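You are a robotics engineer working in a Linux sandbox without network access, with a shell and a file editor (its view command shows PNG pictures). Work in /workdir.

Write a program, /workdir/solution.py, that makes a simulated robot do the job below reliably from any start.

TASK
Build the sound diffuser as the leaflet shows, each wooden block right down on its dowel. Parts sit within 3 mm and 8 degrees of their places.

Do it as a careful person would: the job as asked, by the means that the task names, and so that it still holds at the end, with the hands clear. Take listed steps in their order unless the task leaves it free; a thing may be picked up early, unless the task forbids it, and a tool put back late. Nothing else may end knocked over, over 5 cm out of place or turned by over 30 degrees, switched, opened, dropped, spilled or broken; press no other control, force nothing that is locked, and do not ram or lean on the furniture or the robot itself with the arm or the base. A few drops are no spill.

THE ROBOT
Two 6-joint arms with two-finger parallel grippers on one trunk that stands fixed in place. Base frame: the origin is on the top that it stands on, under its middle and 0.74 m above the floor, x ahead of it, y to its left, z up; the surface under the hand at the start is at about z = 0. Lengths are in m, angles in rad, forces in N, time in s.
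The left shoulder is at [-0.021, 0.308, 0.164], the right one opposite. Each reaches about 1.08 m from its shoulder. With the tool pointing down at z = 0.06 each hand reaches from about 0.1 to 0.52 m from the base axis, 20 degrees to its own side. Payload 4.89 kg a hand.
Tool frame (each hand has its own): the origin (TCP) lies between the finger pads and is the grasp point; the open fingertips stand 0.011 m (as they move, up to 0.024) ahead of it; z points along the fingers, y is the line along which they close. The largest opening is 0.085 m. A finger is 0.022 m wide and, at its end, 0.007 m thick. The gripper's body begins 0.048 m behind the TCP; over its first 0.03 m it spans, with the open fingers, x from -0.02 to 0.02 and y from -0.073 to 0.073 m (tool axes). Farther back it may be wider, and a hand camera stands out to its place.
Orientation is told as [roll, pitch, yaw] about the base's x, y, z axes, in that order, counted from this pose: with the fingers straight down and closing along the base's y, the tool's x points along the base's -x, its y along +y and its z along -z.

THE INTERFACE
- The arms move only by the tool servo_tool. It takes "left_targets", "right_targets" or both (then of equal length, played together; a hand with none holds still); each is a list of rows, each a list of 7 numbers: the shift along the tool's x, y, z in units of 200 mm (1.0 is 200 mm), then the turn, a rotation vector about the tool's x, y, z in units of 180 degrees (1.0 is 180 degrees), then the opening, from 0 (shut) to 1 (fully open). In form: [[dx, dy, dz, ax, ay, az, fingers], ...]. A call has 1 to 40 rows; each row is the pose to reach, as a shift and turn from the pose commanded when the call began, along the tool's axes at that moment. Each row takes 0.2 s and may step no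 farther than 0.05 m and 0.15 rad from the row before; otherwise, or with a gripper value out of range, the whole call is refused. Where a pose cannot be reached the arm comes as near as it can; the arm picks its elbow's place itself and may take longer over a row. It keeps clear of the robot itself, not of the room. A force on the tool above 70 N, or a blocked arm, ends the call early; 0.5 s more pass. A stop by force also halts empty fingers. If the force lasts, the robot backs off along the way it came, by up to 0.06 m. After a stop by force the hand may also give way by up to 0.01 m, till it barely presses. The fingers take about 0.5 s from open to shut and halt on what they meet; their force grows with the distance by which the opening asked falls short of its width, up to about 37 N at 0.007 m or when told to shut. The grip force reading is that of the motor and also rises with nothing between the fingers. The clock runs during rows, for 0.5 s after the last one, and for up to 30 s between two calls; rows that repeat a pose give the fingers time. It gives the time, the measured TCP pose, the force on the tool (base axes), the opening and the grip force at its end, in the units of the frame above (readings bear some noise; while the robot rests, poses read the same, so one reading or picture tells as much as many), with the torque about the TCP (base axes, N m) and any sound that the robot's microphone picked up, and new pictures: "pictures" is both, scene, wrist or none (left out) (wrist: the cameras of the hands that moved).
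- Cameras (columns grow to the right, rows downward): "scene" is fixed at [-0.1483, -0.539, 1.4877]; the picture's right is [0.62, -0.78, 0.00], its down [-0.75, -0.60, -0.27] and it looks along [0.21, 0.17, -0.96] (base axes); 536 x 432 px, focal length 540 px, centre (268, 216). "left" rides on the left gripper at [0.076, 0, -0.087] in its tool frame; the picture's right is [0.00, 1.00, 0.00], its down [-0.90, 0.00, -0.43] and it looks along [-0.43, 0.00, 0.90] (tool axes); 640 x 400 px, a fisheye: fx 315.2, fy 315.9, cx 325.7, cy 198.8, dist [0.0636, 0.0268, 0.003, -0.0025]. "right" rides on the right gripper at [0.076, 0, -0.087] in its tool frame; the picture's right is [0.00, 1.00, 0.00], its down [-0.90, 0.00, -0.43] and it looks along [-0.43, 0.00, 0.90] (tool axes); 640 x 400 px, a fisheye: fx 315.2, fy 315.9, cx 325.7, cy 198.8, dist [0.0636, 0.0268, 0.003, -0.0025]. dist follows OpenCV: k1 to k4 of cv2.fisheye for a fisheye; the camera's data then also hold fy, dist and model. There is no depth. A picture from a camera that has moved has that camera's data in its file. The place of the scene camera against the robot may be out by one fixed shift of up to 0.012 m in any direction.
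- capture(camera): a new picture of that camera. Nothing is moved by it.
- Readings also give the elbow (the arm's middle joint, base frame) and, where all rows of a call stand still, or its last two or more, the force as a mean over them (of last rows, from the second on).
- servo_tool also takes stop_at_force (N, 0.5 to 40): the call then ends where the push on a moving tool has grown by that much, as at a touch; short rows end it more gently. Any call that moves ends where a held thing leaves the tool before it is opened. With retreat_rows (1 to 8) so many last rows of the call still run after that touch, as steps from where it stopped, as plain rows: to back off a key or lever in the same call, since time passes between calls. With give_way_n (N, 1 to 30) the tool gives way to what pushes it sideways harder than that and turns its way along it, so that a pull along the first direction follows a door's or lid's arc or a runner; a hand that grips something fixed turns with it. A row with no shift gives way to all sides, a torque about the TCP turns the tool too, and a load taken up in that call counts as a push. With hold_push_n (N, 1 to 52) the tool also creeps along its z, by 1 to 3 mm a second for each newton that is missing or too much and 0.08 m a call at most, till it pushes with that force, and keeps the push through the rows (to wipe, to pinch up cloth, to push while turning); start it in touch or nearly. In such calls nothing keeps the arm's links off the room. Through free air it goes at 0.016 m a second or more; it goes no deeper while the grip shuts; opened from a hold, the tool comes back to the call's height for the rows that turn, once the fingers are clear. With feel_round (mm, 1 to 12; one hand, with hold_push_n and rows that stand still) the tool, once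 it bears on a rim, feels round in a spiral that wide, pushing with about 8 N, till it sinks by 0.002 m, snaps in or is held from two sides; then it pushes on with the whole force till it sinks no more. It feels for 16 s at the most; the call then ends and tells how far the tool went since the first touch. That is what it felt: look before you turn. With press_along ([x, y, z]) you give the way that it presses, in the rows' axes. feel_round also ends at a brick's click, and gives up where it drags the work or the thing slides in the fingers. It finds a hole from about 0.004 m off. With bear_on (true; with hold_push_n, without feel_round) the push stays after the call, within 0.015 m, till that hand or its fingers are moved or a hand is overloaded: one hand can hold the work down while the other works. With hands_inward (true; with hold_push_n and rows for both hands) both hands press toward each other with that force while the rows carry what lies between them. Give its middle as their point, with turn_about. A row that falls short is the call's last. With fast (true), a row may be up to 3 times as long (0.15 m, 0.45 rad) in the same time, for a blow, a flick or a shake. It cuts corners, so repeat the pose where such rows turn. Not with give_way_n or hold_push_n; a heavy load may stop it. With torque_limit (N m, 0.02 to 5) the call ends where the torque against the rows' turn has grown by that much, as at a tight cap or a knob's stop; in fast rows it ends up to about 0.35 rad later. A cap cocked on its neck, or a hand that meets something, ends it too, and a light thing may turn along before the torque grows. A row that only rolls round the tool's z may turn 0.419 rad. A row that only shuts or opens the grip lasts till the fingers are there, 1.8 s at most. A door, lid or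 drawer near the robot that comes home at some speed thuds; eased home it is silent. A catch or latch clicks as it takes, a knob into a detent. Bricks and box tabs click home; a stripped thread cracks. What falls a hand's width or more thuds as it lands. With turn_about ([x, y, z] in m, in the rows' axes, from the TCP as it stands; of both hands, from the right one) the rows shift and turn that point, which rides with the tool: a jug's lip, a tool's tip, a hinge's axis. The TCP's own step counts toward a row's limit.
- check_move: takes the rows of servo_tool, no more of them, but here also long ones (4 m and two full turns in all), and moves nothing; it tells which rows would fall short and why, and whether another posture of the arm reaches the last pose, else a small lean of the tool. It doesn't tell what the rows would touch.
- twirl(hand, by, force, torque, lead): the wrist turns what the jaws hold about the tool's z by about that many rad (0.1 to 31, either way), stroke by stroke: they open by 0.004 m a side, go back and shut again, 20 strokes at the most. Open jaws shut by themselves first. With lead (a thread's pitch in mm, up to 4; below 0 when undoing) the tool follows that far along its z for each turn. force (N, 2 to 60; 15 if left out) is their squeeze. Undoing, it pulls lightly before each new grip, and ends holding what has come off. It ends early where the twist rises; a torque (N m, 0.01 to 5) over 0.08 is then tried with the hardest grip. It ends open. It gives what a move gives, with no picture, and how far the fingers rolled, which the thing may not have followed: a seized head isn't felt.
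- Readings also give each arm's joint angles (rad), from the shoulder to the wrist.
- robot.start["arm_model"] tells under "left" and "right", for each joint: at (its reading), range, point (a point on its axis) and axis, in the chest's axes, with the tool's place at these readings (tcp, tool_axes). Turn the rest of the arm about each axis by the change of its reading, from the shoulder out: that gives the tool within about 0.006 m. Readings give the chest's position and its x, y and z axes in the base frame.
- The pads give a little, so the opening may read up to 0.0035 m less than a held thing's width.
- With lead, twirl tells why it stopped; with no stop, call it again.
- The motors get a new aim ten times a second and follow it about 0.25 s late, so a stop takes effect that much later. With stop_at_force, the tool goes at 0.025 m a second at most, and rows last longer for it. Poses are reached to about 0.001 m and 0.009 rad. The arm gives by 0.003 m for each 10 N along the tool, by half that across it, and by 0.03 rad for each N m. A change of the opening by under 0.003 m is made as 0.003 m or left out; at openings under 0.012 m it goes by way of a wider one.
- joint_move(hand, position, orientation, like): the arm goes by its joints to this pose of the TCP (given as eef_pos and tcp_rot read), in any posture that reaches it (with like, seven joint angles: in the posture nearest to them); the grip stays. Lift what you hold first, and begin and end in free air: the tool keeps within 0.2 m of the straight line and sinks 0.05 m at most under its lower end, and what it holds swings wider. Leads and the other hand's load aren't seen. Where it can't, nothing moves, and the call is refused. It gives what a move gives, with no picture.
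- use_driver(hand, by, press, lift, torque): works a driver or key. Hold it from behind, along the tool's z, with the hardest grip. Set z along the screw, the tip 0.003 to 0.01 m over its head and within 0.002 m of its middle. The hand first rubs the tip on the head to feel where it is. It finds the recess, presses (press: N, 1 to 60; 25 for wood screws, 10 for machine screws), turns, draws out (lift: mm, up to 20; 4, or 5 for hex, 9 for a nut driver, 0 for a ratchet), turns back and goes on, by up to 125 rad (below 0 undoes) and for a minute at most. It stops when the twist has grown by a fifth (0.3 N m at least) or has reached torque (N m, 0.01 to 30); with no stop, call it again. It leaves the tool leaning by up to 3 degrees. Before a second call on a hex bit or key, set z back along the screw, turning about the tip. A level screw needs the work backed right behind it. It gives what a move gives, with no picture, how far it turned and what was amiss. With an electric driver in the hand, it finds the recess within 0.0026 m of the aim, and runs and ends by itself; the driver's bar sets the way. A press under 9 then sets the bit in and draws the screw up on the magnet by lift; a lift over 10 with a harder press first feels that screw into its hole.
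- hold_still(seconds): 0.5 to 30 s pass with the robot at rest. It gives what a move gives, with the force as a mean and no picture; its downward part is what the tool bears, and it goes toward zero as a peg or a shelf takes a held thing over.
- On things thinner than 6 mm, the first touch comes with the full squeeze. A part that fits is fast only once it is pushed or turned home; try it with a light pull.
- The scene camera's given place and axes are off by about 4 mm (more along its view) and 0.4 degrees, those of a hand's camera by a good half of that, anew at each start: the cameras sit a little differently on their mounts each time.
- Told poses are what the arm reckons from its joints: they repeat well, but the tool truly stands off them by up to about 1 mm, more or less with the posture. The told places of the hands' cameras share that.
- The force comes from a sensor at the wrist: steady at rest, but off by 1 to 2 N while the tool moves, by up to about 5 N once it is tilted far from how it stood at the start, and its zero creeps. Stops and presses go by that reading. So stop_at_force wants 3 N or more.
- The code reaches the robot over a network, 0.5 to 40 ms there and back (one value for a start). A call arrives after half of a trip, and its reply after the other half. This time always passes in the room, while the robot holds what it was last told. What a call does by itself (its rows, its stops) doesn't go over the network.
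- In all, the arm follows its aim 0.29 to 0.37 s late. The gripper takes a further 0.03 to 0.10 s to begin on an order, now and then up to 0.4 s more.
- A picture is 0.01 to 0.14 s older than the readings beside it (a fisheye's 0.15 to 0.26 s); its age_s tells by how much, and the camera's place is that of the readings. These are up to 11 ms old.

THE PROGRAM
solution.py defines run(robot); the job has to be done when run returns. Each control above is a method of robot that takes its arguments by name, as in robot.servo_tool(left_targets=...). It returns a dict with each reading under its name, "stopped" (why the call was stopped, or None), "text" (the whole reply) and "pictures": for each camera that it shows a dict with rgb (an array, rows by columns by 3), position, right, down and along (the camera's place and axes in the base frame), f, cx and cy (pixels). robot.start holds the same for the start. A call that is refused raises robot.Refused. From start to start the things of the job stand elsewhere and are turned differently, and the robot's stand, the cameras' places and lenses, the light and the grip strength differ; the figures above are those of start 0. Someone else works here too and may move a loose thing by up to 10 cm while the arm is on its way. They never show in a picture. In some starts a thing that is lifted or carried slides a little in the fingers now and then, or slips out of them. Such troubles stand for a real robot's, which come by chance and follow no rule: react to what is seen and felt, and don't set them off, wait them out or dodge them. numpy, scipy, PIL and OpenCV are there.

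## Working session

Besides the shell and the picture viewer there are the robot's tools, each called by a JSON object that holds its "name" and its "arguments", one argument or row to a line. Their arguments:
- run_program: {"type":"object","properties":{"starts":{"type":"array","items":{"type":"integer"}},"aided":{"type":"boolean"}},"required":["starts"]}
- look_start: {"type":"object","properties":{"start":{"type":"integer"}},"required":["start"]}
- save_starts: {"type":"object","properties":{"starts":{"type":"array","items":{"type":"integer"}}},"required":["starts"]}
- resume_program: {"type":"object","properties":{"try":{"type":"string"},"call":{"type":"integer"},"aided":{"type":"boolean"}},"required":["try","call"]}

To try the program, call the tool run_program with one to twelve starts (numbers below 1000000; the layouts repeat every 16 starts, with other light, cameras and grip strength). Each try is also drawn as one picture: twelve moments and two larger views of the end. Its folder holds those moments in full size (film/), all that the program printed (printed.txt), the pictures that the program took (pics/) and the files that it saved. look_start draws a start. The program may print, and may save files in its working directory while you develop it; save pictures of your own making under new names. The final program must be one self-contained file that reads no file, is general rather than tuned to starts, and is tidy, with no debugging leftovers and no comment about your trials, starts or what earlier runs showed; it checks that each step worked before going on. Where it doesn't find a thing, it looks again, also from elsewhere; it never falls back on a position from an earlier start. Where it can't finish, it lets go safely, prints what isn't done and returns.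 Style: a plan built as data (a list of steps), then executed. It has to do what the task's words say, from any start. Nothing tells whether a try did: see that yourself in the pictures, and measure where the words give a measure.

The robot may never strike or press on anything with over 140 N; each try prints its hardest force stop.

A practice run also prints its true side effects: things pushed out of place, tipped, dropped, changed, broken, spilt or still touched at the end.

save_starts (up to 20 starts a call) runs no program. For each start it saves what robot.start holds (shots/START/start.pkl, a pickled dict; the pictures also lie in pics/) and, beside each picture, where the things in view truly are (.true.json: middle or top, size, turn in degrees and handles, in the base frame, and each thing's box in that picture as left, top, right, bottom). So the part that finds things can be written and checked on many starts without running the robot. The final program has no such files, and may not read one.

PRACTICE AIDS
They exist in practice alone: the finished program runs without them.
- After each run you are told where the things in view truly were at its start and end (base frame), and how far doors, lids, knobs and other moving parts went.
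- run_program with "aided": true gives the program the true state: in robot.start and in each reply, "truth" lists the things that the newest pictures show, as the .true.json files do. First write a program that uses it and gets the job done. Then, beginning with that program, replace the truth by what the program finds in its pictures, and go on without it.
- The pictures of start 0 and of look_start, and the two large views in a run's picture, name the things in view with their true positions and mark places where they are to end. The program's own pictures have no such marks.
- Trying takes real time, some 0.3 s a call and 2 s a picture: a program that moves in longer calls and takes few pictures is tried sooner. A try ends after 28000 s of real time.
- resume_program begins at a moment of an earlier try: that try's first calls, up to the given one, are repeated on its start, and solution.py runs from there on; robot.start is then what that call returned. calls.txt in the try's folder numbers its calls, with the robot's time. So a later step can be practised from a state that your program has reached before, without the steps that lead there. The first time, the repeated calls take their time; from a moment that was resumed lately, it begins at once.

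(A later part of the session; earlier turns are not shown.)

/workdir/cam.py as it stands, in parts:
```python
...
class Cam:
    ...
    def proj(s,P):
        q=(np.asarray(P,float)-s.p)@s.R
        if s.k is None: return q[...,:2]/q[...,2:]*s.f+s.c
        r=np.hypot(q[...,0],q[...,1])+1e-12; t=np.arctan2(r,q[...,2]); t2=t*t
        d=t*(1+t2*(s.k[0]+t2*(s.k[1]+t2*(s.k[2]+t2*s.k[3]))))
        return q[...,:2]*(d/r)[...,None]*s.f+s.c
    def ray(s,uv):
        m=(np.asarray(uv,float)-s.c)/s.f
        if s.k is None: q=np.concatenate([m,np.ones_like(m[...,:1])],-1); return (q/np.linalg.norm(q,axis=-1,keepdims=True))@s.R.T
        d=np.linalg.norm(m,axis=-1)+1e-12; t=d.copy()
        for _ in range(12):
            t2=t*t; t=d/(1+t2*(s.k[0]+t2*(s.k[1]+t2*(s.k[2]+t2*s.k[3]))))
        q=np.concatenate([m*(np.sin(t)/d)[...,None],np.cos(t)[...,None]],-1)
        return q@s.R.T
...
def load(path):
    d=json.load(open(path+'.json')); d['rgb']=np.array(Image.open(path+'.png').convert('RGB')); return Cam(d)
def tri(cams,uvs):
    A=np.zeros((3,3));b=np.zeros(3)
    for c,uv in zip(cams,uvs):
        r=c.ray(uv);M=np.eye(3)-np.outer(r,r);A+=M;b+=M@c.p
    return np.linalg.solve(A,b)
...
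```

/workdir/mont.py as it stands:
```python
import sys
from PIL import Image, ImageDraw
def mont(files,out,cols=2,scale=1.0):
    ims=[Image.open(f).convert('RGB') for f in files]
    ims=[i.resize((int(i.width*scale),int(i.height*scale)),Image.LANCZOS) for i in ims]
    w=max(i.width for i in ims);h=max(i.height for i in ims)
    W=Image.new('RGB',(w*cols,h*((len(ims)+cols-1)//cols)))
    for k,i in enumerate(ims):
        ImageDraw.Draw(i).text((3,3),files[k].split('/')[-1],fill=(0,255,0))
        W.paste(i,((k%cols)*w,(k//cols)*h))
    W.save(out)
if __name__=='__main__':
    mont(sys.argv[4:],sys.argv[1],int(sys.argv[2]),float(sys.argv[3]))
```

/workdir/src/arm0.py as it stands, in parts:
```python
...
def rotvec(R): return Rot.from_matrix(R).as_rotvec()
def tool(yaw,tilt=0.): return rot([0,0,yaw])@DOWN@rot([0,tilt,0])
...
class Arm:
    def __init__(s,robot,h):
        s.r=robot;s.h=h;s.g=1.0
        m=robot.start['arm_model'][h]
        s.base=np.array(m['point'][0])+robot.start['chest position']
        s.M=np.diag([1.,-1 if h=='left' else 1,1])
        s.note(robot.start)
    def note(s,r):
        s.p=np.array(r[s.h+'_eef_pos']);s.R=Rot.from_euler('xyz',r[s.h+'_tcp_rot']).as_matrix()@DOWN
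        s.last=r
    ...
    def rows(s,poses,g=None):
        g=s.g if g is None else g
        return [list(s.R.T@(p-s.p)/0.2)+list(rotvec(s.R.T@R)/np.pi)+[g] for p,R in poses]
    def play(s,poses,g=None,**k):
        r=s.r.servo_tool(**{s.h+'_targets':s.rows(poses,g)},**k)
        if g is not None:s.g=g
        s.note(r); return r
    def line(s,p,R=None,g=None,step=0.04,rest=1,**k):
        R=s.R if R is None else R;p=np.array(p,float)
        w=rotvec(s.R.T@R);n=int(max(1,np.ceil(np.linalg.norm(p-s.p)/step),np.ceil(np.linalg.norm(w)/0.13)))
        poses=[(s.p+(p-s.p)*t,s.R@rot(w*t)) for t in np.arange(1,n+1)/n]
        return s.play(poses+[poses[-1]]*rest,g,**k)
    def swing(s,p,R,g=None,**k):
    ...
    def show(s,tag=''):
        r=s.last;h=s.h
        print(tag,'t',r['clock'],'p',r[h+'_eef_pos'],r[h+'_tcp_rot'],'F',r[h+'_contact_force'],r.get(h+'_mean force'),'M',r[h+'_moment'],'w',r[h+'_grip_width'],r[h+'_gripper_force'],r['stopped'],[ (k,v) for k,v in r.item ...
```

{"name": "run_program", "arguments": {
  "starts": [0]
}}

```text
start 0: the program ran to its end; ended at 131 s after 77 calls; force stops 0; side effects: df walnut0 is still touched; picture: runs/004_start0/film.png
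truly, at the start (base frame, m): dowel board middle [0.297, -0.32, 0.016], turned -90.0 degrees; padauk block middle [0.365, -0.75, 0.04], turned -115.0 degrees; maple block middle [0.275, -0.697, 0.015], turned 2.0 degrees; walnut block middle [0.419, -0.678, 0.053], turned -107.0 degrees; cherry block middle [0.188, -0.74, 0.028], turned 96.0 degrees; padauk block middle [0.299, -0.585, 0.04], turned -106.0 degrees; cherry block middle [0.189, -0.58, 0.028], turned -79.0 degrees; walnut block middle [0.397, -0.595, 0.053], turned -77.0 degrees; cherry block middle [0.308, 0.133, 0.028], turned 60.0 degrees; padauk block middle [0.331, -0.498, 0.04], turned -69.0 degrees; maple block middle [0.219, -0.489, 0.015], turned 132.0 degrees; walnut block middle [0.407, -0.525, 0.053], turned -95.0 degrees; maple block middle [0.103, 0.045, 0.015], turned 19.0 degrees; padauk block middle [0.303, 0.04, 0.04], turned 31.0 degrees; maple block middle [0.225, 0.006, 0.015], turned -66.0 degrees; walnut block middle [0.421, -0.065, 0.053], turned -95.0 degrees
truly, at the end (base frame, m): dowel board middle [0.298, -0.32, 0.016], turned -90.0 degrees; padauk block middle [0.369, -0.235, 0.058], turned -92.0 degrees; maple block middle [0.327, -0.404, 0.033], turned 0.0 degrees; walnut block middle [0.35, -0.327, 0.348], turned 0.0 degrees; cherry block middle [0.327, -0.319, 0.046], turned -180.0 degrees; padauk block middle [0.299, -0.585, 0.04], turned -106.0 degrees; cherry block middle [0.189, -0.58, 0.028], turned -79.0 degrees; walnut block middle [0.397, -0.595, 0.053], turned -77.0 degrees; cherry block middle [0.308, 0.133, 0.028], turned 60.0 degrees; padauk block middle [0.331, -0.498, 0.04], turned -69.0 degrees; maple block middle [0.219, -0.489, 0.015], turned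 132.0 degrees; walnut block middle [0.407, -0.525, 0.053], turned -95.0 degrees; maple block middle [0.103, 0.045, 0.015], turned 19.0 degrees; padauk block middle [0.303, 0.04, 0.04], turned 31.0 degrees; maple block middle [0.225, 0.006, 0.015], turned -66.0 degrees; walnut block middle [0.421, -0.065, 0.053], turned -95.0 degrees
 F [-0.3, -0.3, -1.3] [-0.19, -0.4, -1.39] M [0.04, -0.06, -0.02] w 0.0399 37.1 None []
  push t 96.1 p [0.3682, -0.2335, 0.1146] [-0.002, 0.001, -0.004] F [0.5, -1.3, -0.2] [0.25, -1.27, -0.65] M [0.12, 0.06, 0.0] w 0.0399 36.6 None []
  push t 97.4 p [0.3681, -0.2335, 0.1139] [-0.009, -0.002, -0.003] F [0.3, -3.6, 3.5] [0.15, -3.49, 3.58] M [-0.01, 0.0, 0.0] w 0.0399 36.7 None []
  push t 98.7 p [0.3684, -0.2339, 0.1137] [-0.002, 0.002, 0.005] F [-0.2, -5.2, 7.2] [-0.25, -5.13, 7.15] M [-0.26, 0.05, 0.0] w 0.0399 36.4 None []
  push t 100.0 p [0.3682, -0.233, 0.1137] [-0.012, -0.002, -0.005] F [-1.3, -7.2, 12.7] [-1.14, -7.3, 12.54] M [-0.54, 0.09, -0.02] w 0.0399 36.8 None []
  push t 101.3 p [0.3687, -0.2331, 0.1129] [-0.004, 0.002, 0.004] F [-1.3, -8.7, 17.1] [-1.53, -8.43, 17.04] M [-0.83, 0.16, -0.02] w 0.0399 36.7 None []
  push t 102.6 p [0.3685, -0.2333, 0.1125] [0.002, -0.002, -0.005] F [-0.5, -8.2, 20.0] [-0.7, -8.26, 19.96] M [-0.84, 0.11, -0.01] w 0.0399 36.9 None []
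  push t 103.9 p [0.3684, -0.2331, 0.1115] [0.003, -0.003, 0.002] F [0.0, -8.1, 22.4] [-0.08, -8.84, 22.58] M [-0.77, 0.17, 0.0] w 0.0405 37.2 None []
  push t 105.2 p [0.368, -0.2329, 0.1114] [0.002, -0.007, 0.0] F [1.3, -8.8, 27.6] [1.19, -9.01, 27.28] M [-0.71, 0.13, 0.0] w 0.0405 36.8 None []
open t 107.5 p [0.3679, -0.233, 0.1112] [0.002, -0.007, 0.0] F [0.0, -0.5, -0.1] [-0.02, -0.75, -0.16] M [0.03, 0.01, 0.0] w 0.0525 0.0 None []
up t 109.0 p [0.3664, -0.2326, 0.1893] [0.021, 0.011, 0.0] F [0.6, -0.7, -0.3] None M [0.07, 0.06, -0.02] w 0.0525 0.1 None []
above t 112.3 p [0.4204, -0.6779, 0.2496] [-0.002, 0.0, -0.29] F [0.0, -0.5, -0.5] None M [0.04, 0.01, 0.0] w 0.0564 0.1 None []
hover t 113.8 p [0.4189, -0.6774, 0.1546] [0.0, 0.002, -0.3] F [-0.7, -0.6, -0.5] None M [0.06, -0.11, -0.01] w 0.0564 0.2 None []
down t 115.3 p [0.4197, -0.6781, 0.1078] [0.0, 0.004, -0.3] F [0.4, -0.7, 0.0] None M [0.07, 0.04, -0.01] w 0.0564 0.1 None []
grip t 117.0 p [0.4195, -0.6783, 0.1082] [0.005, 0.0, -0.3] F [-0.2, 0.0, -0.4] [0.0, -0.23, -0.03] M [-0.02, 0.12, -0.01] w 0.0399 36.5 None []
up t 118.7 p [0.4189, -0.6779, 0.2499] [-0.003, -0.002, -0.291] F [-0.3, -0.8, -1.8] None M [0.07, -0.07, -0.03] w 0.0399 37.3 None []
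show t 125.3 p [0.3499, -0.3807, 0.3611] [-0.014, -1.352, 1.584] F [0.6, -1.3, -0.8] None M [-0.09, -0.01, 0.11] w 0.0399 36.9 None []
look t 130.7 p [0.3499, -0.2303, 0.3603] [-0.002, -0.997, -1.567] F [1.2, 0.4, 0.1] None M [-0.04, 0.09, -0.21] w 0.0852 0.1 None []
```

```bash
cd /workdir; D=$(ls -d runs/*|tail -1); echo $D; cut -c1-220 $D/printed.txt; ls $D/pics/*.png
```

```text
runs/004_start0
[-1.545   0.0293  1.6405  1.6697  1.5708 -1.545 ] [-1.545, 0.03, 0.0, 1.641, 1.67, 1.571, -1.545] [0.6272 0.5264 1.1153 1.6417 1.5708 0.6272] [0.627, 0.525, 0.0, 1.115, 1.642, 1.571, 0.627]
above t 4.6 p [0.2747, -0.6971, 0.25] [0.0, 0.002, 0.033] F [0.1, -0.4, -0.5] None M [0.03, 0.0, 0.01] w 0.0561 0.0 None []
hover t 6.5 p [0.2762, -0.6969, 0.0802] [0.0, 0.002, 0.033] F [-0.3, -0.2, -0.2] None M [-0.01, -0.04, 0.01] w 0.0561 0.1 None []
down t 8.0 p [0.2752, -0.6971, 0.033] [0.0, -0.002, 0.04] F [0.6, -0.3, 0.5] None M [0.02, 0.07, 0.0] w 0.0561 0.1 None []
grip t 9.7 p [0.2752, -0.6971, 0.0331] [-0.002, -0.002, 0.04] F [0.4, -0.4, 0.8] [0.29, -0.21, 0.75] M [-0.01, 0.05, 0.02] w 0.0399 36.7 None []
up t 11.8 p [0.2743, -0.697, 0.2499] [0.0, 0.002, 0.031] F [0.2, -0.4, -1.9] None M [0.04, 0.03, -0.03] w 0.0399 36.7 None []
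over t 14.3 p [0.3249, -0.4038, 0.2505] [0.005, -0.005, 0.006] F [0.3, -1.1, -0.8] None M [0.13, 0.05, -0.01] w 0.0399 36.7 None []
hover t 16.2 p [0.3257, -0.4052, 0.0752] [-0.006, -0.002, -0.002] F [0.4, -0.5, -0.1] None M [0.05, 0.04, 0.0] w 0.0399 36.5 None []
hover2 t 17.3 p [0.3261, -0.4036, 0.0681] [0.003, 0.004, -0.001] F [0.1, -0.5, 0.1] None M [0.04, 0.0, 0.02] w 0.0399 36.7 None []
  push t 18.6 p [0.326, -0.4037, 0.066] [0.001, 0.004, -0.001] F [-0.1, -0.6, -0.3] [-0.19, -0.57, -0.38] M [0.05, 0.0, 0.02] w 0.0399 37.2 None []
  push t 19.8 p [0.3266, -0.4043, 0.0639] [-0.003, -0.002, -0.001] F [0.3, -0.5, -0.4] [0.39, -0.51, -0.38] M [0.06, 0.03, -0.01] w 0.0399 36.6 None []
  push t 21.1 p [0.3262, -0.4037, 0.0617] [-0.005, -0.002, -0.001] F [0.0, -1.4, -0.1] [0.13, -1.15, -0.23] M [0.12, 0.02, -0.02] w 0.0399 36.8 None []
  push t 22.4 p [0.3257, -0.4043, 0.0599] [0.007, -0.002, -0.002] F [0.2, -0.3, 0.3] [0.96, -0.36, 0.32] M [0.03, -0.05, -0.01] w 0.0399 37.3 None []
  push t 23.7 p [0.3261, -0.4041, 0.0577] [0.002, 0.003, 0.007] F [0.2, -0.8, -0.2] [0.19, -0.76, -0.16] M [0.06, -0.07, -0.02] w 0.0399 36.3 None []
  push t 25.0 p [0.3257, -0.4042, 0.0556] [-0.005, -0.002, -0.001] F [0.6, -0.7, 0.0] [0.65, -0.46, -0.04] M [0.05, 0.09, 0.0] w 0.0399 37.4 None []
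  push t 26.3 p [0.3258, -0.4041, 0.0534] [0.002, 0.003, -0.002] F [-0.2, -0.3, 0.2] [-0.06, -0.46, -0.02] M [0.03, -0.03, 0.0] w 0.0399 37.2 None []
  push t 27.6 p [0.3264, -0.404, 0.0517] [0.0, -0.007, -0.002] F [-0.7, -0.9, -0.2] [-0.87, -1.2, -0.05] M [0.13, 0.04, 0.0] w 0.0399 36.8 None []
  push t 28.9 p [0.3265, -0.404, 0.0512] [0.0, 0.004, -0.002] F [-1.4, -0.1, 4.9] [-1.36, -0.1, 4.7] M [0.03, -0.11, 0.03] w 0.0399 36.5 None []
  push t 30.1 p [0.3262, -0.4042, 0.0512] [0.0, 0.0, 0.007] F [2.2, 0.0, 5.3] [1.29, -0.45, 8.27] M [-0.08, -0.04, 0.05] w 0.0399 36.5 None []
  push t 31.4 p [0.3264, -0.4041, 0.051] [-0.001, 0.0, 0.0] F [1.1, -2.8, 9.0] [-2.16, -1.66, 14.44] M [-0.07, 0.11, 0.05] w 0.0399 37.0 None []
  push t 32.7 p [0.3264, -0.4042, 0.0508] [-0.003, -0.005, -0.002] F [-0.6, -0.8, 20.4] [0.09, -1.22, 19.37] M [-0.07, 0.07, -0.14] w 0.0399 36.7 None []
  push t 34.0 p [0.3264, -0.4042, 0.0507] [-0.001, -0.005, -0.002] F [-1.6, -0.8, 24.6] [-1.97, -0.49, 25.61] M [0.05, -0.1, 0.01] w 0.0399 36.7 None []
  push t 35.3 p [0.3264, -0.4041, 0.0504] [0.0, 0.005, -0.002] F [-0.8, -2.8, 30.3] [-1.16, -2.44, 30.22] M [0.08, 0.0, -0.02] w 0.0399 37.0 None []
open t 37.6 p [0.3263, -0.4041, 0.0504] [0.0, 0.005, -0.002] F [0.4, -1.1, -0.1] [0.15, -1.0, -0.07] M [0.11, 0.04, -0.01] w 0.0519 0.0 None []
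up t 39.3 p [0.3246, -0.4035, 0.1897] [0.003, 0.002, 0.007] F [0.7, -0.4, -0.9] None M [0.03, 0.08, -0.02] w 0.0519 0.0 None []
above t 42.4 p [0.1863, -0.7401, 0.2488] [-0.004, 0.004, -1.473] F [0.2, 0.3, -0.3] None M [-0.08, 0.03, 0.0] w 0.0561 0.1 None []
hover t 44.1 p [0.1887, -0.7395, 0.1053] [0.0, -0.002, -1.462] F [-0.3, -0.2, 0.1] None M [0.02, -0.06, 0.02] w 0.0561 0.1 None []
down t 45.6 p [0.1879, -0.7406, 0.0578] [0.0, -0.002, -1.462] F [0.1, -0.4, 0.1] None M [0.03, -0.01, -0.01] w 0.0561 0.1 None []
grip t 47.1 p [0.188, -0.7406, 0.058] [0.0, -0.002, -1.462] F [-0.1, -1.0, 0.1] [0.08, -0.62, 0.17] M [0.14, -0.03, 0.0] w 0.0399 36.7 None []
up t 49.0 p [0.1877, -0.7406, 0.2502] [0.004, 0.003, -1.471] F [0.0, -0.7, -1.3] None M [0.1, -0.01, -0.01] w 0.0399 36.5 None []
over t 52.3 p [0.3277, -0.32, 0.2492] [0.005, 0.002, 0.0] F [0.4, -0.8, -1.2] None M [0.08, 0.06, -0.03] w 0.0399 37.0 None []
hover t 54.0 p [0.3278, -0.3207, 0.1002] [-0.002, -0.002, 0.0] F [0.3, -0.7, -0.7] None M [0.06, 0.05, 0.0] w 0.0399 36.8 None []
hover2 t 55.1 p [0.3287, -0.3202, 0.0932] [-0.002, 0.0, 0.0] F [-0.2, -0.6, -0.1] None M [0.06, -0.04, 0.02] w 0.0399 36.6 None []
  push t 56.4 p [0.3272, -0.3198, 0.091] [-0.002, 0.0, 0.0] F [-0.1, -0.8, -0.7] [-0.16, -0.85, -0.67] M [0.11, -0.02, 0.01] w 0.0399 36.9 None []
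  push t 57.7 p [0.3289, -0.3199, 0.0887] [-0.002, 0.0, 0.0] F [-0.2, -0.6, -1.3] [-0.09, -0.58, -1.31] M [0.09, -0.03, -0.02] w 0.0399 37.3 None []
  push t 59.0 p [0.3276, -0.3201, 0.0873] [0.004, 0.005, 0.0] F [0.0, -0.3, -0.5] [0.08, -0.3, -0.41] M [-0.09, -0.03, -0.02] w 0.0399 36.9 None []
  push t 60.3 p [0.3275, -0.3198, 0.0851] [-0.003, 0.0, 0.0] F [-0.3, -0.4, -0.7] [0.18, -0.34, -0.71] M [0.04, 0.02, -0.02] w 0.0399 36.6 None []
  push t 61.5 p [0.3282, -0.32, 0.0831] [0.0, 0.002, 0.0] F [-3.6, -1.3, 0.1] [-3.16, -1.15, 0.22] M [0.09, 0.15, -0.02] w 0.0399 36.6 None []
  push t 62.8 p [0.3279, -0.3202, 0.0809] [0.0, -0.003, -0.002] F [-0.7, -0.4, -0.7] [-1.14, -0.7, -0.33] M [0.03, 0.07, -0.02] w 0.0399 37.1 None []
  push t 64.1 p [0.3277, -0.3201, 0.0787] [0.0, -0.005, -0.002] F [0.0, -0.9, -0.3] [0.03, -0.62, -0.34] M [0.12, 0.02, -0.01] w 0.0399 36.7 None []
  push t 65.4 p [0.3284, -0.3201, 0.0768] [0.002, 0.002, 0.005] F [-1.0, -1.0, 0.0] [-0.94, -1.53, 0.21] M [-0.06, 0.03, -0.03] w 0.0399 36.0 None []
  push t 66.7 p [0.3282, -0.32, 0.076] [0.0, 0.002, -0.003] F [-0.5, -0.4, 2.2] [-0.42, -0.45, 1.43] M [0.05, -0.01, -0.02] w 0.0399 36.6 None []
  push t 68.0 p [0.3281, -0.32, 0.0759] [-0.002, -0.002, 0.005] F [-3.5, 0.1, 8.9] [-2.87, 0.0, 8.21] M [-0.03, -0.04, 0.06] w 0.0399 36.1 None []
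  push t 69.3 p [0.3281, -0.32, 0.0758] [-0.002, -0.002, -0.002] F [-3.1, -1.0, 10.0] [-4.12, -0.49, 11.66] M [-0.02, 0.24, -0.01] w 0.0399 36.6 None []
  push t 70.6 p [0.3283, -0.32, 0.0757] [0.002, 0.003, -0.004] F [-3.2, -0.5, 14.7] [-5.29, -0.28, 17.3] M [0.12, 0.28, 0.01] w 0.0399 36.6 None []
  push t 71.9 p [0.3283, -0.32, 0.0755] [0.0, 0.002, 0.002] F [-6.5, -3.3, 24.2] [-5.52, -3.41, 23.17] M [0.14, 0.1, -0.17] w 0.0399 36.5 None []
  push t 73.2 p [0.3283, -0.3199, 0.0755] [-0.003, 0.002, 0.002] F [-7.3, -3.3, 28.8] [-7.28, -3.35, 28.85] M [0.1, 0.14, -0.01] w 0.0399 37.1 None []
open t 75.5 p [0.3283, -0.32, 0.0755] [-0.002, 0.002, 0.002] F [-0.2, -0.8, -0.1] [-0.21, -0.89, -0.17] M [0.09, -0.02, -0.02] w 0.0519 0.1 None []
up t 77.2 p [0.3268, -0.3198, 0.1893] [0.005, 0.0, 0.002] F [0.0, -0.4, -0.8] None M [0.02, -0.02, -0.03] w 0.0519 0.0 None []
above t 80.5 p [0.3628, -0.7505, 0.2512] [-0.002, -0.007, -0.438] F [-0.1, -0.2, -1.0] None M [0.01, -0.02, -0.01] w 0.0561 0.1 None []
hover t 82.2 p [0.3653, -0.7493, 0.1298] [0.002, 0.0, -0.438] F [-0.1, -1.0, 0.3] None M [0.12, -0.02, 0.01] w 0.0561 0.0 None []
down t 83.7 p [0.3649, -0.7499, 0.0829] [0.002, 0.0, -0.438] F [0.4, -0.3, -0.1] None M [0.02, 0.05, -0.01] w 0.0561 0.1 None []
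grip t 85.2 p [0.3648, -0.7498, 0.0831] [0.002, 0.0, -0.438] F [0.1, -0.2, 0.3] [0.1, -0.31, 0.37] M [0.03, -0.01, -0.03] w 0.0399 36.4 None []
up t 87.1 p [0.3652, -0.7504, 0.25] [0.002, 0.0, -0.438] F [-0.5, -0.2, -1.6] None M [0.0, -0.07, -0.02] w 0.0399 36.8 None []
over t 90.8 p [0.3658, -0.2325, 0.249] [0.0, 0.0, 0.002] F [0.5, -0.9, -0.9] None M [0.12, 0.06, 0.0] w 0.0399 36.1 None []
hover t 92.5 p [0.3677, -0.2336, 0.1246] [0.0, 0.005, 0.002] F [0.0, -0.9, -1.1] None M [0.11, -0.02, -0.01] w 0.0399 36.3 None []
hover2 t 93.6 p [0.3681, -0.2328, 0.1183] [0.0, 0.005, 0.002] F [-0.3, -0.8, -0.8] None M [0.08, -0.05, -0.01] w 0.0399 36.6 None []
  push t 94.8 p [0.3678, -0.2329, 0.116] [-0.002, -0.007, 0.002] F [-0.3, -0.3, -1.3] [-0.19, -0.4, -1.39] M [0.04, -0.06, -0.02] w 0.0399 37.1 None []
  push t 96.1 p [0.3682, -0.2335, 0.1146] [-0.002, 0.001, -0.004] F [0.5, -1.3, -0.2] [0.25, -1.27, -0.65] M [0.12, 0.06, 0.0] w 0.0399 36.6 None []
  push t 97.4 p [0.3681, -0.2335, 0.1139] [-0.009, -0.002, -0.003] F [0.3, -3.6, 3.5] [0.15, -3.49, 3.58] M [-0.01, 0.0, 0.0] w 0.0399 36.7 None []
  push t 98.7 p [0.3684, -0.2339, 0.1137] [-0.002, 0.002, 0.005] F [-0.2, -5.2, 7.2] [-0.25, -5.13, 7.15] M [-0.26, 0.05, 0.0] w 0.0399 36.4 None []
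  push t 100.0 p [0.3682, -0.233, 0.1137] [-0.012, -0.002, -0.005] F [-1.3, -7.2, 12.7] [-1.14, -7.3, 12.54] M [-0.54, 0.09, -0.02] w 0.0399 36.8 None []
  push t 101.3 p [0.3687, -0.2331, 0.1129] [-0.004, 0.002, 0.004] F [-1.3, -8.7, 17.1] [-1.53, -8.43, 17.04] M [-0.83, 0.16, -0.02] w 0.0399 36.7 None []
  push t 102.6 p [0.3685, -0.2333, 0.1125] [0.002, -0.002, -0.005] F [-0.5, -8.2, 20.0] [-0.7, -8.26, 19.96] M [-0.84, 0.11, -0.01] w 0.0399 36.9 None []
  push t 103.9 p [0.3684, -0.2331, 0.1115] [0.003, -0.003, 0.002] F [0.0, -8.1, 22.4] [-0.08, -8.84, 22.58] M [-0.77, 0.17, 0.0] w 0.0405 37.2 None []
  push t 105.2 p [0.368, -0.2329, 0.1114] [0.002, -0.007, 0.0] F [1.3, -8.8, 27.6] [1.19, -9.01, 27.28] M [-0.71, 0.13, 0.0] w 0.0405 36.8 None []
open t 107.5 p [0.3679, -0.233, 0.1112] [0.002, -0.007, 0.0] F [0.0, -0.5, -0.1] [-0.02, -0.75, -0.16] M [0.03, 0.01, 0.0] w 0.0525 0.0 None []
up t 109.0 p [0.3664, -0.2326, 0.1893] [0.021, 0.011, 0.0] F [0.6, -0.7, -0.3] None M [0.07, 0.06, -0.02] w 0.0525 0.1 None []
above t 112.3 p [0.4204, -0.6779, 0.2496] [-0.002, 0.0, -0.29] F [0.0, -0.5, -0.5] None M [0.04, 0.01, 0.0] w 0.0564 0.1 None []
hover t 113.8 p [0.4189, -0.6774, 0.1546] [0.0, 0.002, -0.3] F [-0.7, -0.6, -0.5] None M [0.06, -0.11, -0.01] w 0.0564 0.2 None []
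down t 115.3 p [0.4197, -0.6781, 0.1078] [0.0, 0.004, -0.3] F [0.4, -0.7, 0.0] None M [0.07, 0.04, -0.01] w 0.0564 0.1 None []
grip t 117.0 p [0.4195, -0.6783, 0.1082] [0.005, 0.0, -0.3] F [-0.2, 0.0, -0.4] [0.0, -0.23, -0.03] M [-0.02, 0.12, -0.01] w 0.0399 36.5 None []
up t 118.7 p [0.4189, -0.6779, 0.2499] [-0.003, -0.002, -0.291] F [-0.3, -0.8, -1.8] None M [0.07, -0.07, -0.03] w 0.0399 37.3 None []
show t 125.3 p [0.3499, -0.3807, 0.3611] [-0.014, -1.352, 1.584] F [0.6, -1.3, -0.8] None M [-0.09, -0.01, 0.11] w 0.0399 36.9 None []
look t 130.7 p [0.3499, -0.2303, 0.3603] [-0.002, -0.997, -1.567] F [1.2, 0.4, 0.1] None M [-0.04, 0.09, -0.21] w 0.0852 0.1 None []
runs/004_start0/pics/000_left.png
runs/004_start0/pics/000_right.png
runs/004_start0/pics/000_scene.png
runs/004_start0/pics/003_right.png
runs/004_start0/pics/006_right.png
runs/004_start0/pics/007_right.png
runs/004_start0/pics/010_right.png
runs/004_start0/pics/030_right.png
runs/004_start0/pics/031_right.png
runs/004_start0/pics/034_right.png
runs/004_start0/pics/037_right.png
runs/004_start0/pics/038_right.png
runs/004_start0/pics/041_right.png
runs/004_start0/pics/061_right.png
runs/004_start0/pics/062_right.png
runs/004_start0/pics/065_right.png
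runs/004_start0/pics/067_right.png
runs/004_start0/pics/068_right.png
runs/004_start0/pics/071_right.png
runs/004_start0/pics/085_right.png
runs/004_start0/pics/086_right.png
runs/004_start0/pics/089_right.png
runs/004_start0/pics/091_right.png
runs/004_start0/pics/092_right.png
runs/004_start0/pics/095_right.png
runs/004_start0/pics/095_scene.png
runs/004_start0/pics/097_left.png
runs/004_start0/pics/097_scene.png
```

```bash
cd /workdir
P=runs/004_start0/pics; python3 mont.py v/a.png 3 1.0 $P/003_right.png $P/006_right.png $P/010_right.png $P/030_right.png $P/041_right.png $P/065_right.png $P/071_right.png $P/092_right.png $P/097_left.png
```

```text
(no output)
```

View /workdir/v/a.png

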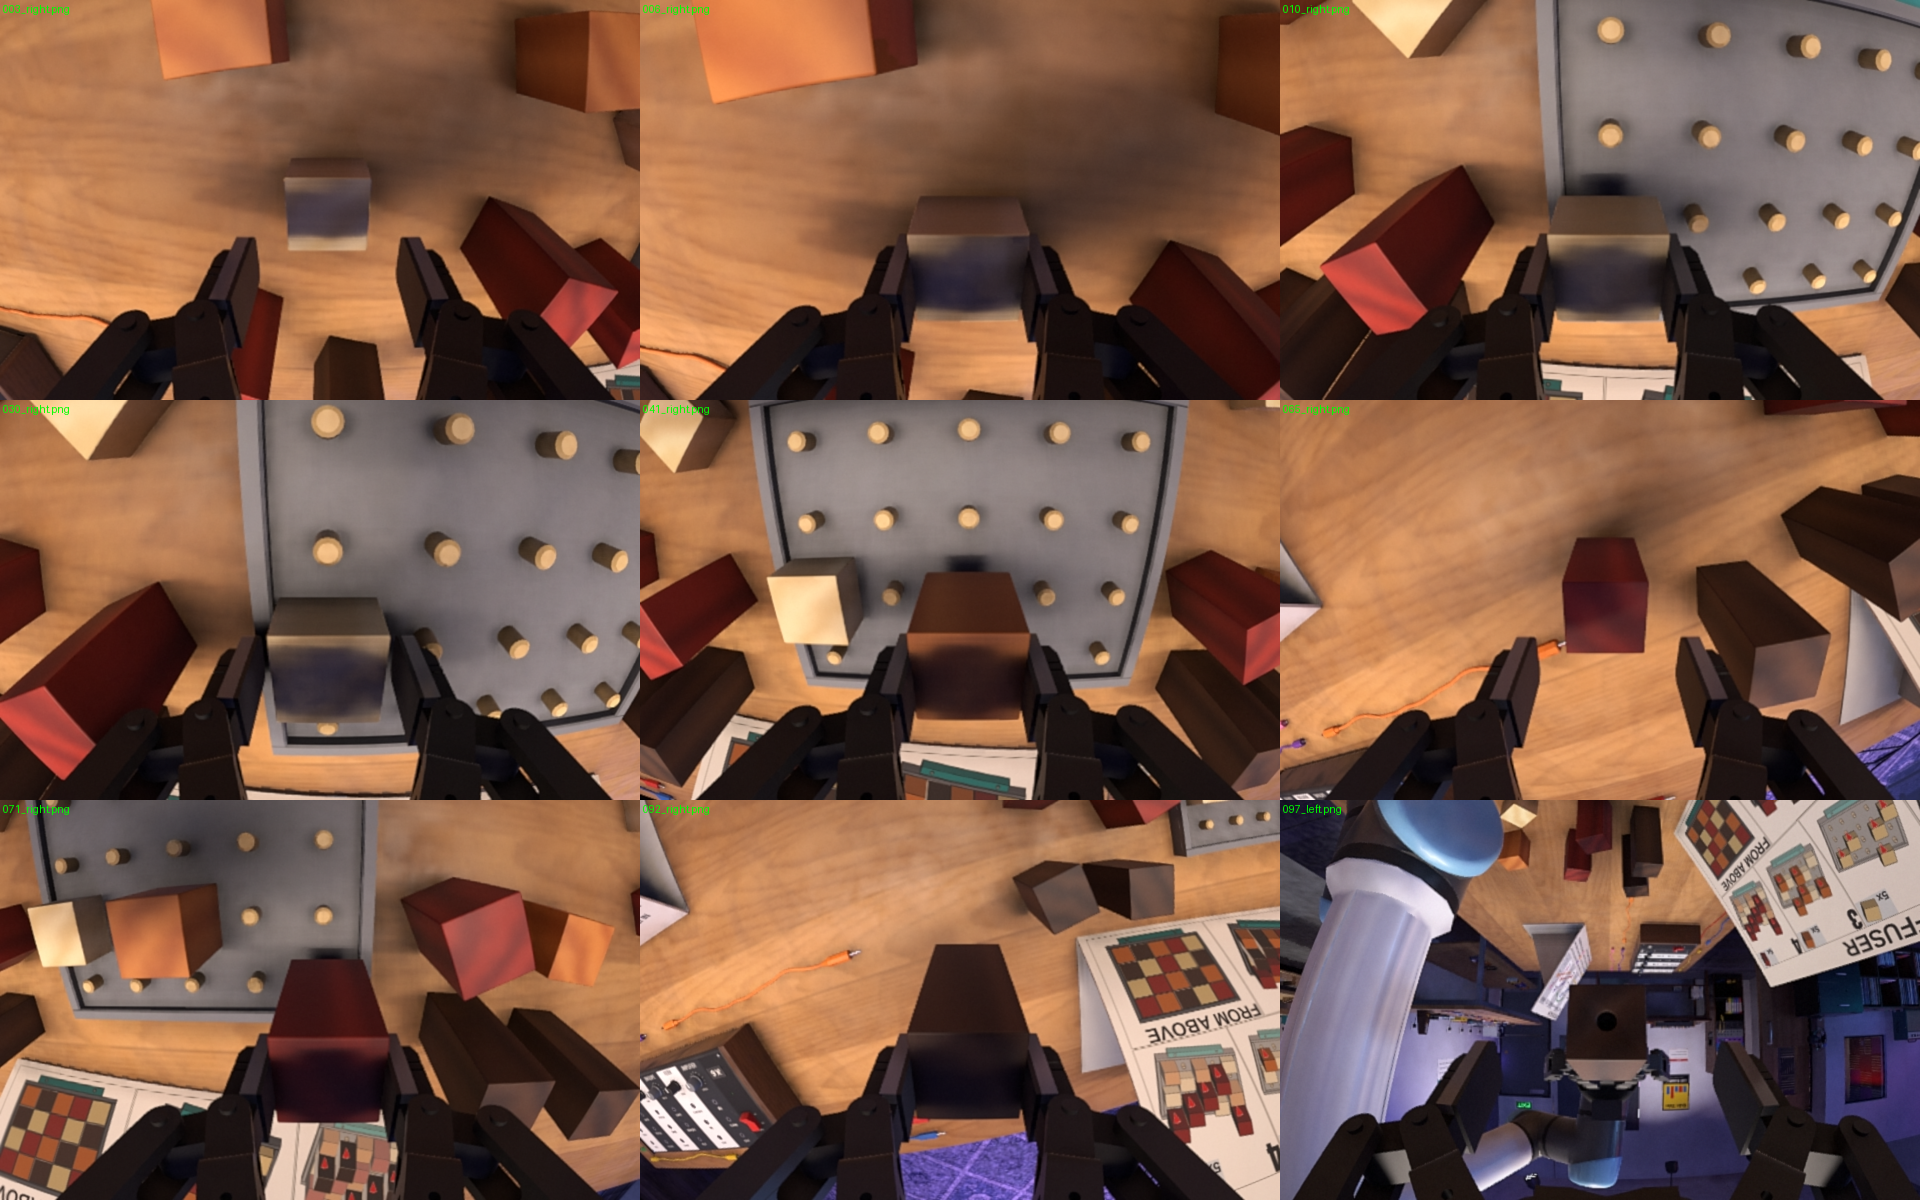

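```bash
cd /workdir; cat > m2.py <<'E'
from cam import *
np.set_printoptions(precision=3,suppress=True,linewidth=150)
S={s:load(f'shots/{s}/pics/000_scene') for s in range(16)}
def T(**k):
    cs=[S[int(n[1:])] for n in k]; uv=[(np.array(v)%[1072,864])/2 for v in k.values()]
    X=tri(cs,uv); return X,np.array([np.linalg.norm(c.proj(X)-u) for c,u in zip(cs,uv)]).round(1)
print('pole foot',T(s0=(285,387),s2=(345,1545),s4=(240,380),s5=(1690,765),s12=(303,380),s13=(1245,465),s14=(608,1408),s11=(1255,1290)))
print('plate tip',T(s0=(318,345),s2=(312,1483),s4=(280,352),s5=(1620,740),s12=(335,338),s13=(1272,408),s14=(588,1358),s11=(1305,1268)))
print('knob',T(s0=(237,430),s2=(372,1602),s4=(172,410),s5=(1772,788),s12=(273,425),s13=(1213,523),s11=(1210,1312)))
# pole direction: planes through image lines
L={0:[(285,387),(5,285)],2:[(345,1545),(60,1520)],4:[(240,380),(10,125)],5:[(1690,765),(2095,505)],12:[(303,380),(40,350)],13:[(1245,465),(1075,420)],14:[(608,1408),(840,1660)],11:[(1255,1290),(1080,1060)]}
N=[]
for s,(a,b) in L.items():
    r=[S[s].ray((np.array(p)%[1072,864])/2) for p in (a,b)]; n=np.cross(*r);N.append(n/np.linalg.norm(n))
print('pole dir',np.linalg.svd(np.array(N))[2][-1])
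P='runs/004_start0/pics/'
import glob
c=load('runs/003_start0/pics/006_right'); Image.fromarray(c.rgb).resize((1280,800),Image.BICUBIC).save('v/a.png')
E
python3 m2.py
```

```text
pole foot (array([0.002, 0.   , 0.11 ]), array([3. , 6.4, 4.1, 6.8, 4.6, 3.9, 3.9, 1.8]))
plate tip (array([ 0.076, -0.002,  0.108]), array([5.8, 3.7, 1.8, 8.1, 4.4, 5.2, 4.4, 6.2]))
knob (array([-0.076,  0.003,  0.123]), array([4.9, 4.2, 3.1, 7.6, 6. , 3.6, 4.3]))
pole dir [ 0.24  -0.002 -0.971]
```

```bash
cd /workdir
python3 - <<'E'
s=open('src/arm0.py').read()
s=s.replace("        s.note(robot.start)\n","        s.note(robot.start);s.p,s.R=s.mp,s.mR\n")
s=s.replace("s.p=np.array(r[s.h+'_eef_pos']);s.R=Rot","s.mp=np.array(r[s.h+'_eef_pos']);s.mR=Rot")
s=s.replace("        s.note(r); return r","        s.note(r); s.p,s.R=(s.mp,s.mR) if r['stopped'] else poses[-1]; return r")
s=s.replace("print(tag,'t',r['clock'],'p',r[h+'_eef_pos'],r[h+'_tcp_rot'],","print(tag,'t',r['clock'],'p',r[h+'_eef_pos'],'err',((s.mp-s.p)*1000).round(1),(rotvec(s.mR@s.R.T)*1000).round(0),")
open('src/arm0.py','w').write(s)
E
cat > src/e2.py <<'E'
def run(robot):
    import time
    L=Arm(robot,'left');R=Arm(robot,'right')
    L.swing([0.35,0.5,0.4],tool(0))
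    R.swing([0.4,-0.42,0.4],tool(0),g=0.056/0.085)
    rng=np.random.default_rng(0);out=[]
    t0=time.time()
    for k in range(330):
        z=rng.choice([0.03,0.05,0.075,0.1,0.125,0.18,0.25,0.35]);tilt=rng.choice([0,0,rng.uniform(-0.7,0.7)])
        if k<250:
            yaw=rng.uniform(-2.9,2.3);a=np.array([0.42,-0.42,z]);b=np.array([0.1,-0.42,z])
        else:
            yaw=rng.uniform(-1.5,2.9);y=rng.uniform(-0.1,0.15);a=np.array([0.35,y,z]);b=np.array([-0.05,y,z])
        Rt=tool(yaw,tilt)
        poses=[(np.array([0.42,a[1],0.4]),tool(yaw/2)),(np.array([0.42,a[1],0.4]),Rt),(a,Rt),(b,Rt)]
        c=robot.check_move(right_targets=R.rows(poses))
        out.append((a,b,yaw,tilt,c['text']))
    pickle.dump(out,open('probe.pkl','wb'));print('time',time.time()-t0)
    def pick(x,y,h,yaw):
        R.swing([x,y,0.25],tool(yaw),g=0.056/0.085);R.show('above')
        R.line([x,y,h+0.05],tool(yaw));R.show('hover')
        R.line([x,y,h+0.003],tool(yaw),step=0.02,stop_at_force=5);R.show('down')
        R.line(R.p,g=0,rest=0);R.show('grip')
        R.line([x,y,0.25],tool(yaw));R.show('up')
    def place(i,j,h,dx=0,dy=0,yaw=0,jm=False,**k):
        x,y=0.305+(i-1.5)*0.042+dx,-0.32+(j-2)*0.042+dy
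        R.swing([x,y,0.25],tool(yaw));R.show('over')
        R.line([x,y,0.1+h],tool(yaw));R.show('hover')
        for n in range(3):
            R.line([x,y,0.08+h-0.02*n],tool(yaw),step=0.005);R.show('hover2')
        R.line([x,y,0.015+h],tool(yaw),step=0.004,stop_at_force=6,**k);R.show('push')
        R.line(R.p,rest=2);R.show('still')
        R.line(R.p,g=0.052/0.085,rest=0);R.show('open')
        R.line([x,y,0.2],tool(yaw));R.show('up')
        if jm:
            r=robot.joint_move(hand='right',position=[x,y,0.2],orientation=[0,0,yaw],like=R.last['right_joint angles']);R.note(r);R.show('jm')
    pick(0.275,-0.697,0.03,np.radians(2))
    place(2,0,0.03)
    pick(0.188,-0.74,0.055,np.radians(6-90))
    place(2,2,0.055,dx=0.0015,jm=True)
    pick(0.365,-0.75,0.08,np.radians(-25))
    place(2,1,0.08,dy=0.0,jm=True)
    pick(0.419,-0.678,0.105,np.radians(-17))
    place(2,3,0.105,dx=0.003,jm=True,give_way_n=3)
E
cat src/arm0.py src/e2.py > solution.py
```

```text
(no output)
```

{"name": "run_program", "arguments": {
  "starts": [0]
}}

```text
start 0: the program ran to its end; ended at 125 s after 392 calls; force stops 0; side effects: none; picture: runs/005_start0/film.png
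truly, at the start (base frame, m): dowel board middle [0.297, -0.32, 0.016], turned -90.0 degrees; padauk block middle [0.365, -0.75, 0.04], turned -115.0 degrees; maple block middle [0.275, -0.697, 0.015], turned 2.0 degrees; walnut block middle [0.419, -0.678, 0.053], turned -107.0 degrees; cherry block middle [0.188, -0.74, 0.028], turned 96.0 degrees; padauk block middle [0.299, -0.585, 0.04], turned -106.0 degrees; cherry block middle [0.189, -0.58, 0.028], turned -79.0 degrees; walnut block middle [0.397, -0.595, 0.053], turned -77.0 degrees; cherry block middle [0.308, 0.133, 0.028], turned 60.0 degrees; padauk block middle [0.331, -0.498, 0.04], turned -69.0 degrees; maple block middle [0.219, -0.489, 0.015], turned 132.0 degrees; walnut block middle [0.407, -0.525, 0.053], turned -95.0 degrees; maple block middle [0.103, 0.045, 0.015], turned 19.0 degrees; padauk block middle [0.303, 0.04, 0.04], turned 31.0 degrees; maple block middle [0.225, 0.006, 0.015], turned -66.0 degrees; walnut block middle [0.421, -0.065, 0.053], turned -95.0 degrees
truly, at the end (base frame, m): dowel board middle [0.297, -0.32, 0.016], turned -90.0 degrees; padauk block middle [0.327, -0.362, 0.058], turned -90.0 degrees; maple block middle [0.326, -0.404, 0.033], turned 0.0 degrees; walnut block middle [0.326, -0.278, 0.071], turned -90.0 degrees; cherry block middle [0.326, -0.32, 0.046], turned -180.0 degrees; padauk block middle [0.299, -0.585, 0.04], turned -106.0 degrees; cherry block middle [0.189, -0.58, 0.028], turned -79.0 degrees; walnut block middle [0.397, -0.595, 0.053], turned -77.0 degrees; cherry block middle [0.308, 0.133, 0.028], turned 60.0 degrees; padauk block middle [0.331, -0.498, 0.04], turned -69.0 degrees; maple block middle [0.219, -0.489, 0.015], turned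 132.0 degrees; walnut block middle [0.407, -0.525, 0.053], turned -95.0 degrees; maple block middle [0.103, 0.045, 0.015], turned 19.0 degrees; padauk block middle [0.303, 0.04, 0.04], turned 31.0 degrees; maple block middle [0.225, 0.006, 0.015], turned -66.0 degrees; walnut block middle [0.421, -0.065, 0.053], turned -95.0 degrees
ne []
jm t 98.0 p [0.3263, -0.3618, 0.2004] err [0.3 0.2 0.4] [-2.  2.  4.] F [-0.2, 0.1, -1.1] None M [-0.05, -0.03, -0.01] w 0.0519 0.1 None []
above t 100.7 p [0.4189, -0.6782, 0.2503] err [-0.1 -0.2  0.3] [-3.  1.  4.] F [-0.1, -0.4, -0.4] None M [0.02, -0.03, 0.01] w 0.0561 0.1 None []
hover t 102.2 p [0.419, -0.678, 0.155] err [0. 0. 0.] [-2.  1.  4.] F [0.1, -0.4, -0.4] None M [0.01, -0.01, 0.0] w 0.0561 0.1 None []
down t 104.9 p [0.419, -0.6781, 0.1081] err [ 0.  -0.1  0.1] [-2.  1.  4.] F [-0.1, -1.2, -0.1] None M [0.14, -0.01, -0.01] w 0.0561 0.0 None []
grip t 106.7 p [0.419, -0.6781, 0.1083] err [ 0.  -0.1  0.3] [-2.  1.  4.] F [-0.1, -0.5, -0.3] [-0.37, -0.73, -0.15] M [0.07, -0.07, -0.02] w 0.0399 37.1 None []
up t 108.4 p [0.4186, -0.6779, 0.2505] err [-0.4  0.1  0.5] [-2.  1.  4.] F [-0.4, -0.4, -2.1] None M [0.04, -0.06, 0.0] w 0.0399 36.6 None []
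over t 111.5 p [0.3294, -0.2779, 0.2499] err [ 0.4  0.1 -0.1] [-4.  4. -2.] F [0.8, -1.4, -1.1] None M [0.15, 0.09, 0.0] w 0.0399 36.8 None []
hover t 112.8 p [0.3293, -0.2778, 0.2048] err [ 0.3  0.2 -0.2] [-4.  2. -2.] F [0.3, -1.0, -1.1] None M [0.12, 0.04, 0.0] w 0.0399 36.7 None []
hover2 t 114.7 p [0.3291, -0.2779, 0.1845] err [ 0.1  0.1 -0.5] [-4.  2. -2.] F [0.1, -0.7, -0.9] None M [0.06, 0.03, 0.01] w 0.0399 37.3 None []
hover2 t 116.4 p [0.3294, -0.2779, 0.1646] err [ 0.4  0.1 -0.4] [-4.  2. -2.] F [0.2, -0.7, -0.8] None M [0.07, 0.03, -0.03] w 0.0399 36.3 None []
hover2 t 118.2 p [0.3293, -0.2778, 0.1443] err [ 0.3  0.2 -0.7] [-4.  2. -2.] F [0.1, -0.6, -0.6] None M [0.05, -0.03, -0.01] w 0.0399 36.8 None []
push t 120.2 p [0.3286, -0.278, 0.1264] err [0. 0. 0.] [0. 0. 0.] F [-1.0, -0.6, 1.4] None M [0.06, 0.01, -0.02] w 0.0399 37.4 stopped in row 8 (right hand): the force on the tool changed by as much as was asked; the commanded pose now lies on the row's line, as far along as the tool got []
still t 121.5 p [0.3285, -0.278, 0.1264] err [-0.1  0.   0. ] [-2.  0.  0.] F [-0.7, -0.6, 0.3] [-0.76, -0.64, 0.51] M [0.06, -0.03, 0.0] w 0.0399 36.9 None []
open t 122.6 p [0.3285, -0.278, 0.1263] err [-0.1  0.  -0.1] [-2.  0.  0.] F [0.0, -0.7, -0.1] [-0.21, -0.62, 0.19] M [0.07, -0.04, -0.01] w 0.0519 0.1 None []
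up t 123.9 p [0.3287, -0.2779, 0.1998] err [-0.3  0.1 -0.2] [-4.  4. -2.] F [-0.1, -1.2, -0.8] None M [0.13, 0.0, -0.01] w 0.0519 0.1 None []
jm t 124.8 p [0.3288, -0.2779, 0.1997] err [-0.2  0.1 -0.3] [-4.  4. -2.] F [0.1, -1.2, -0.7] None M [0.16, 0.02, 0.0] w 0.0519 0.0 None []
```

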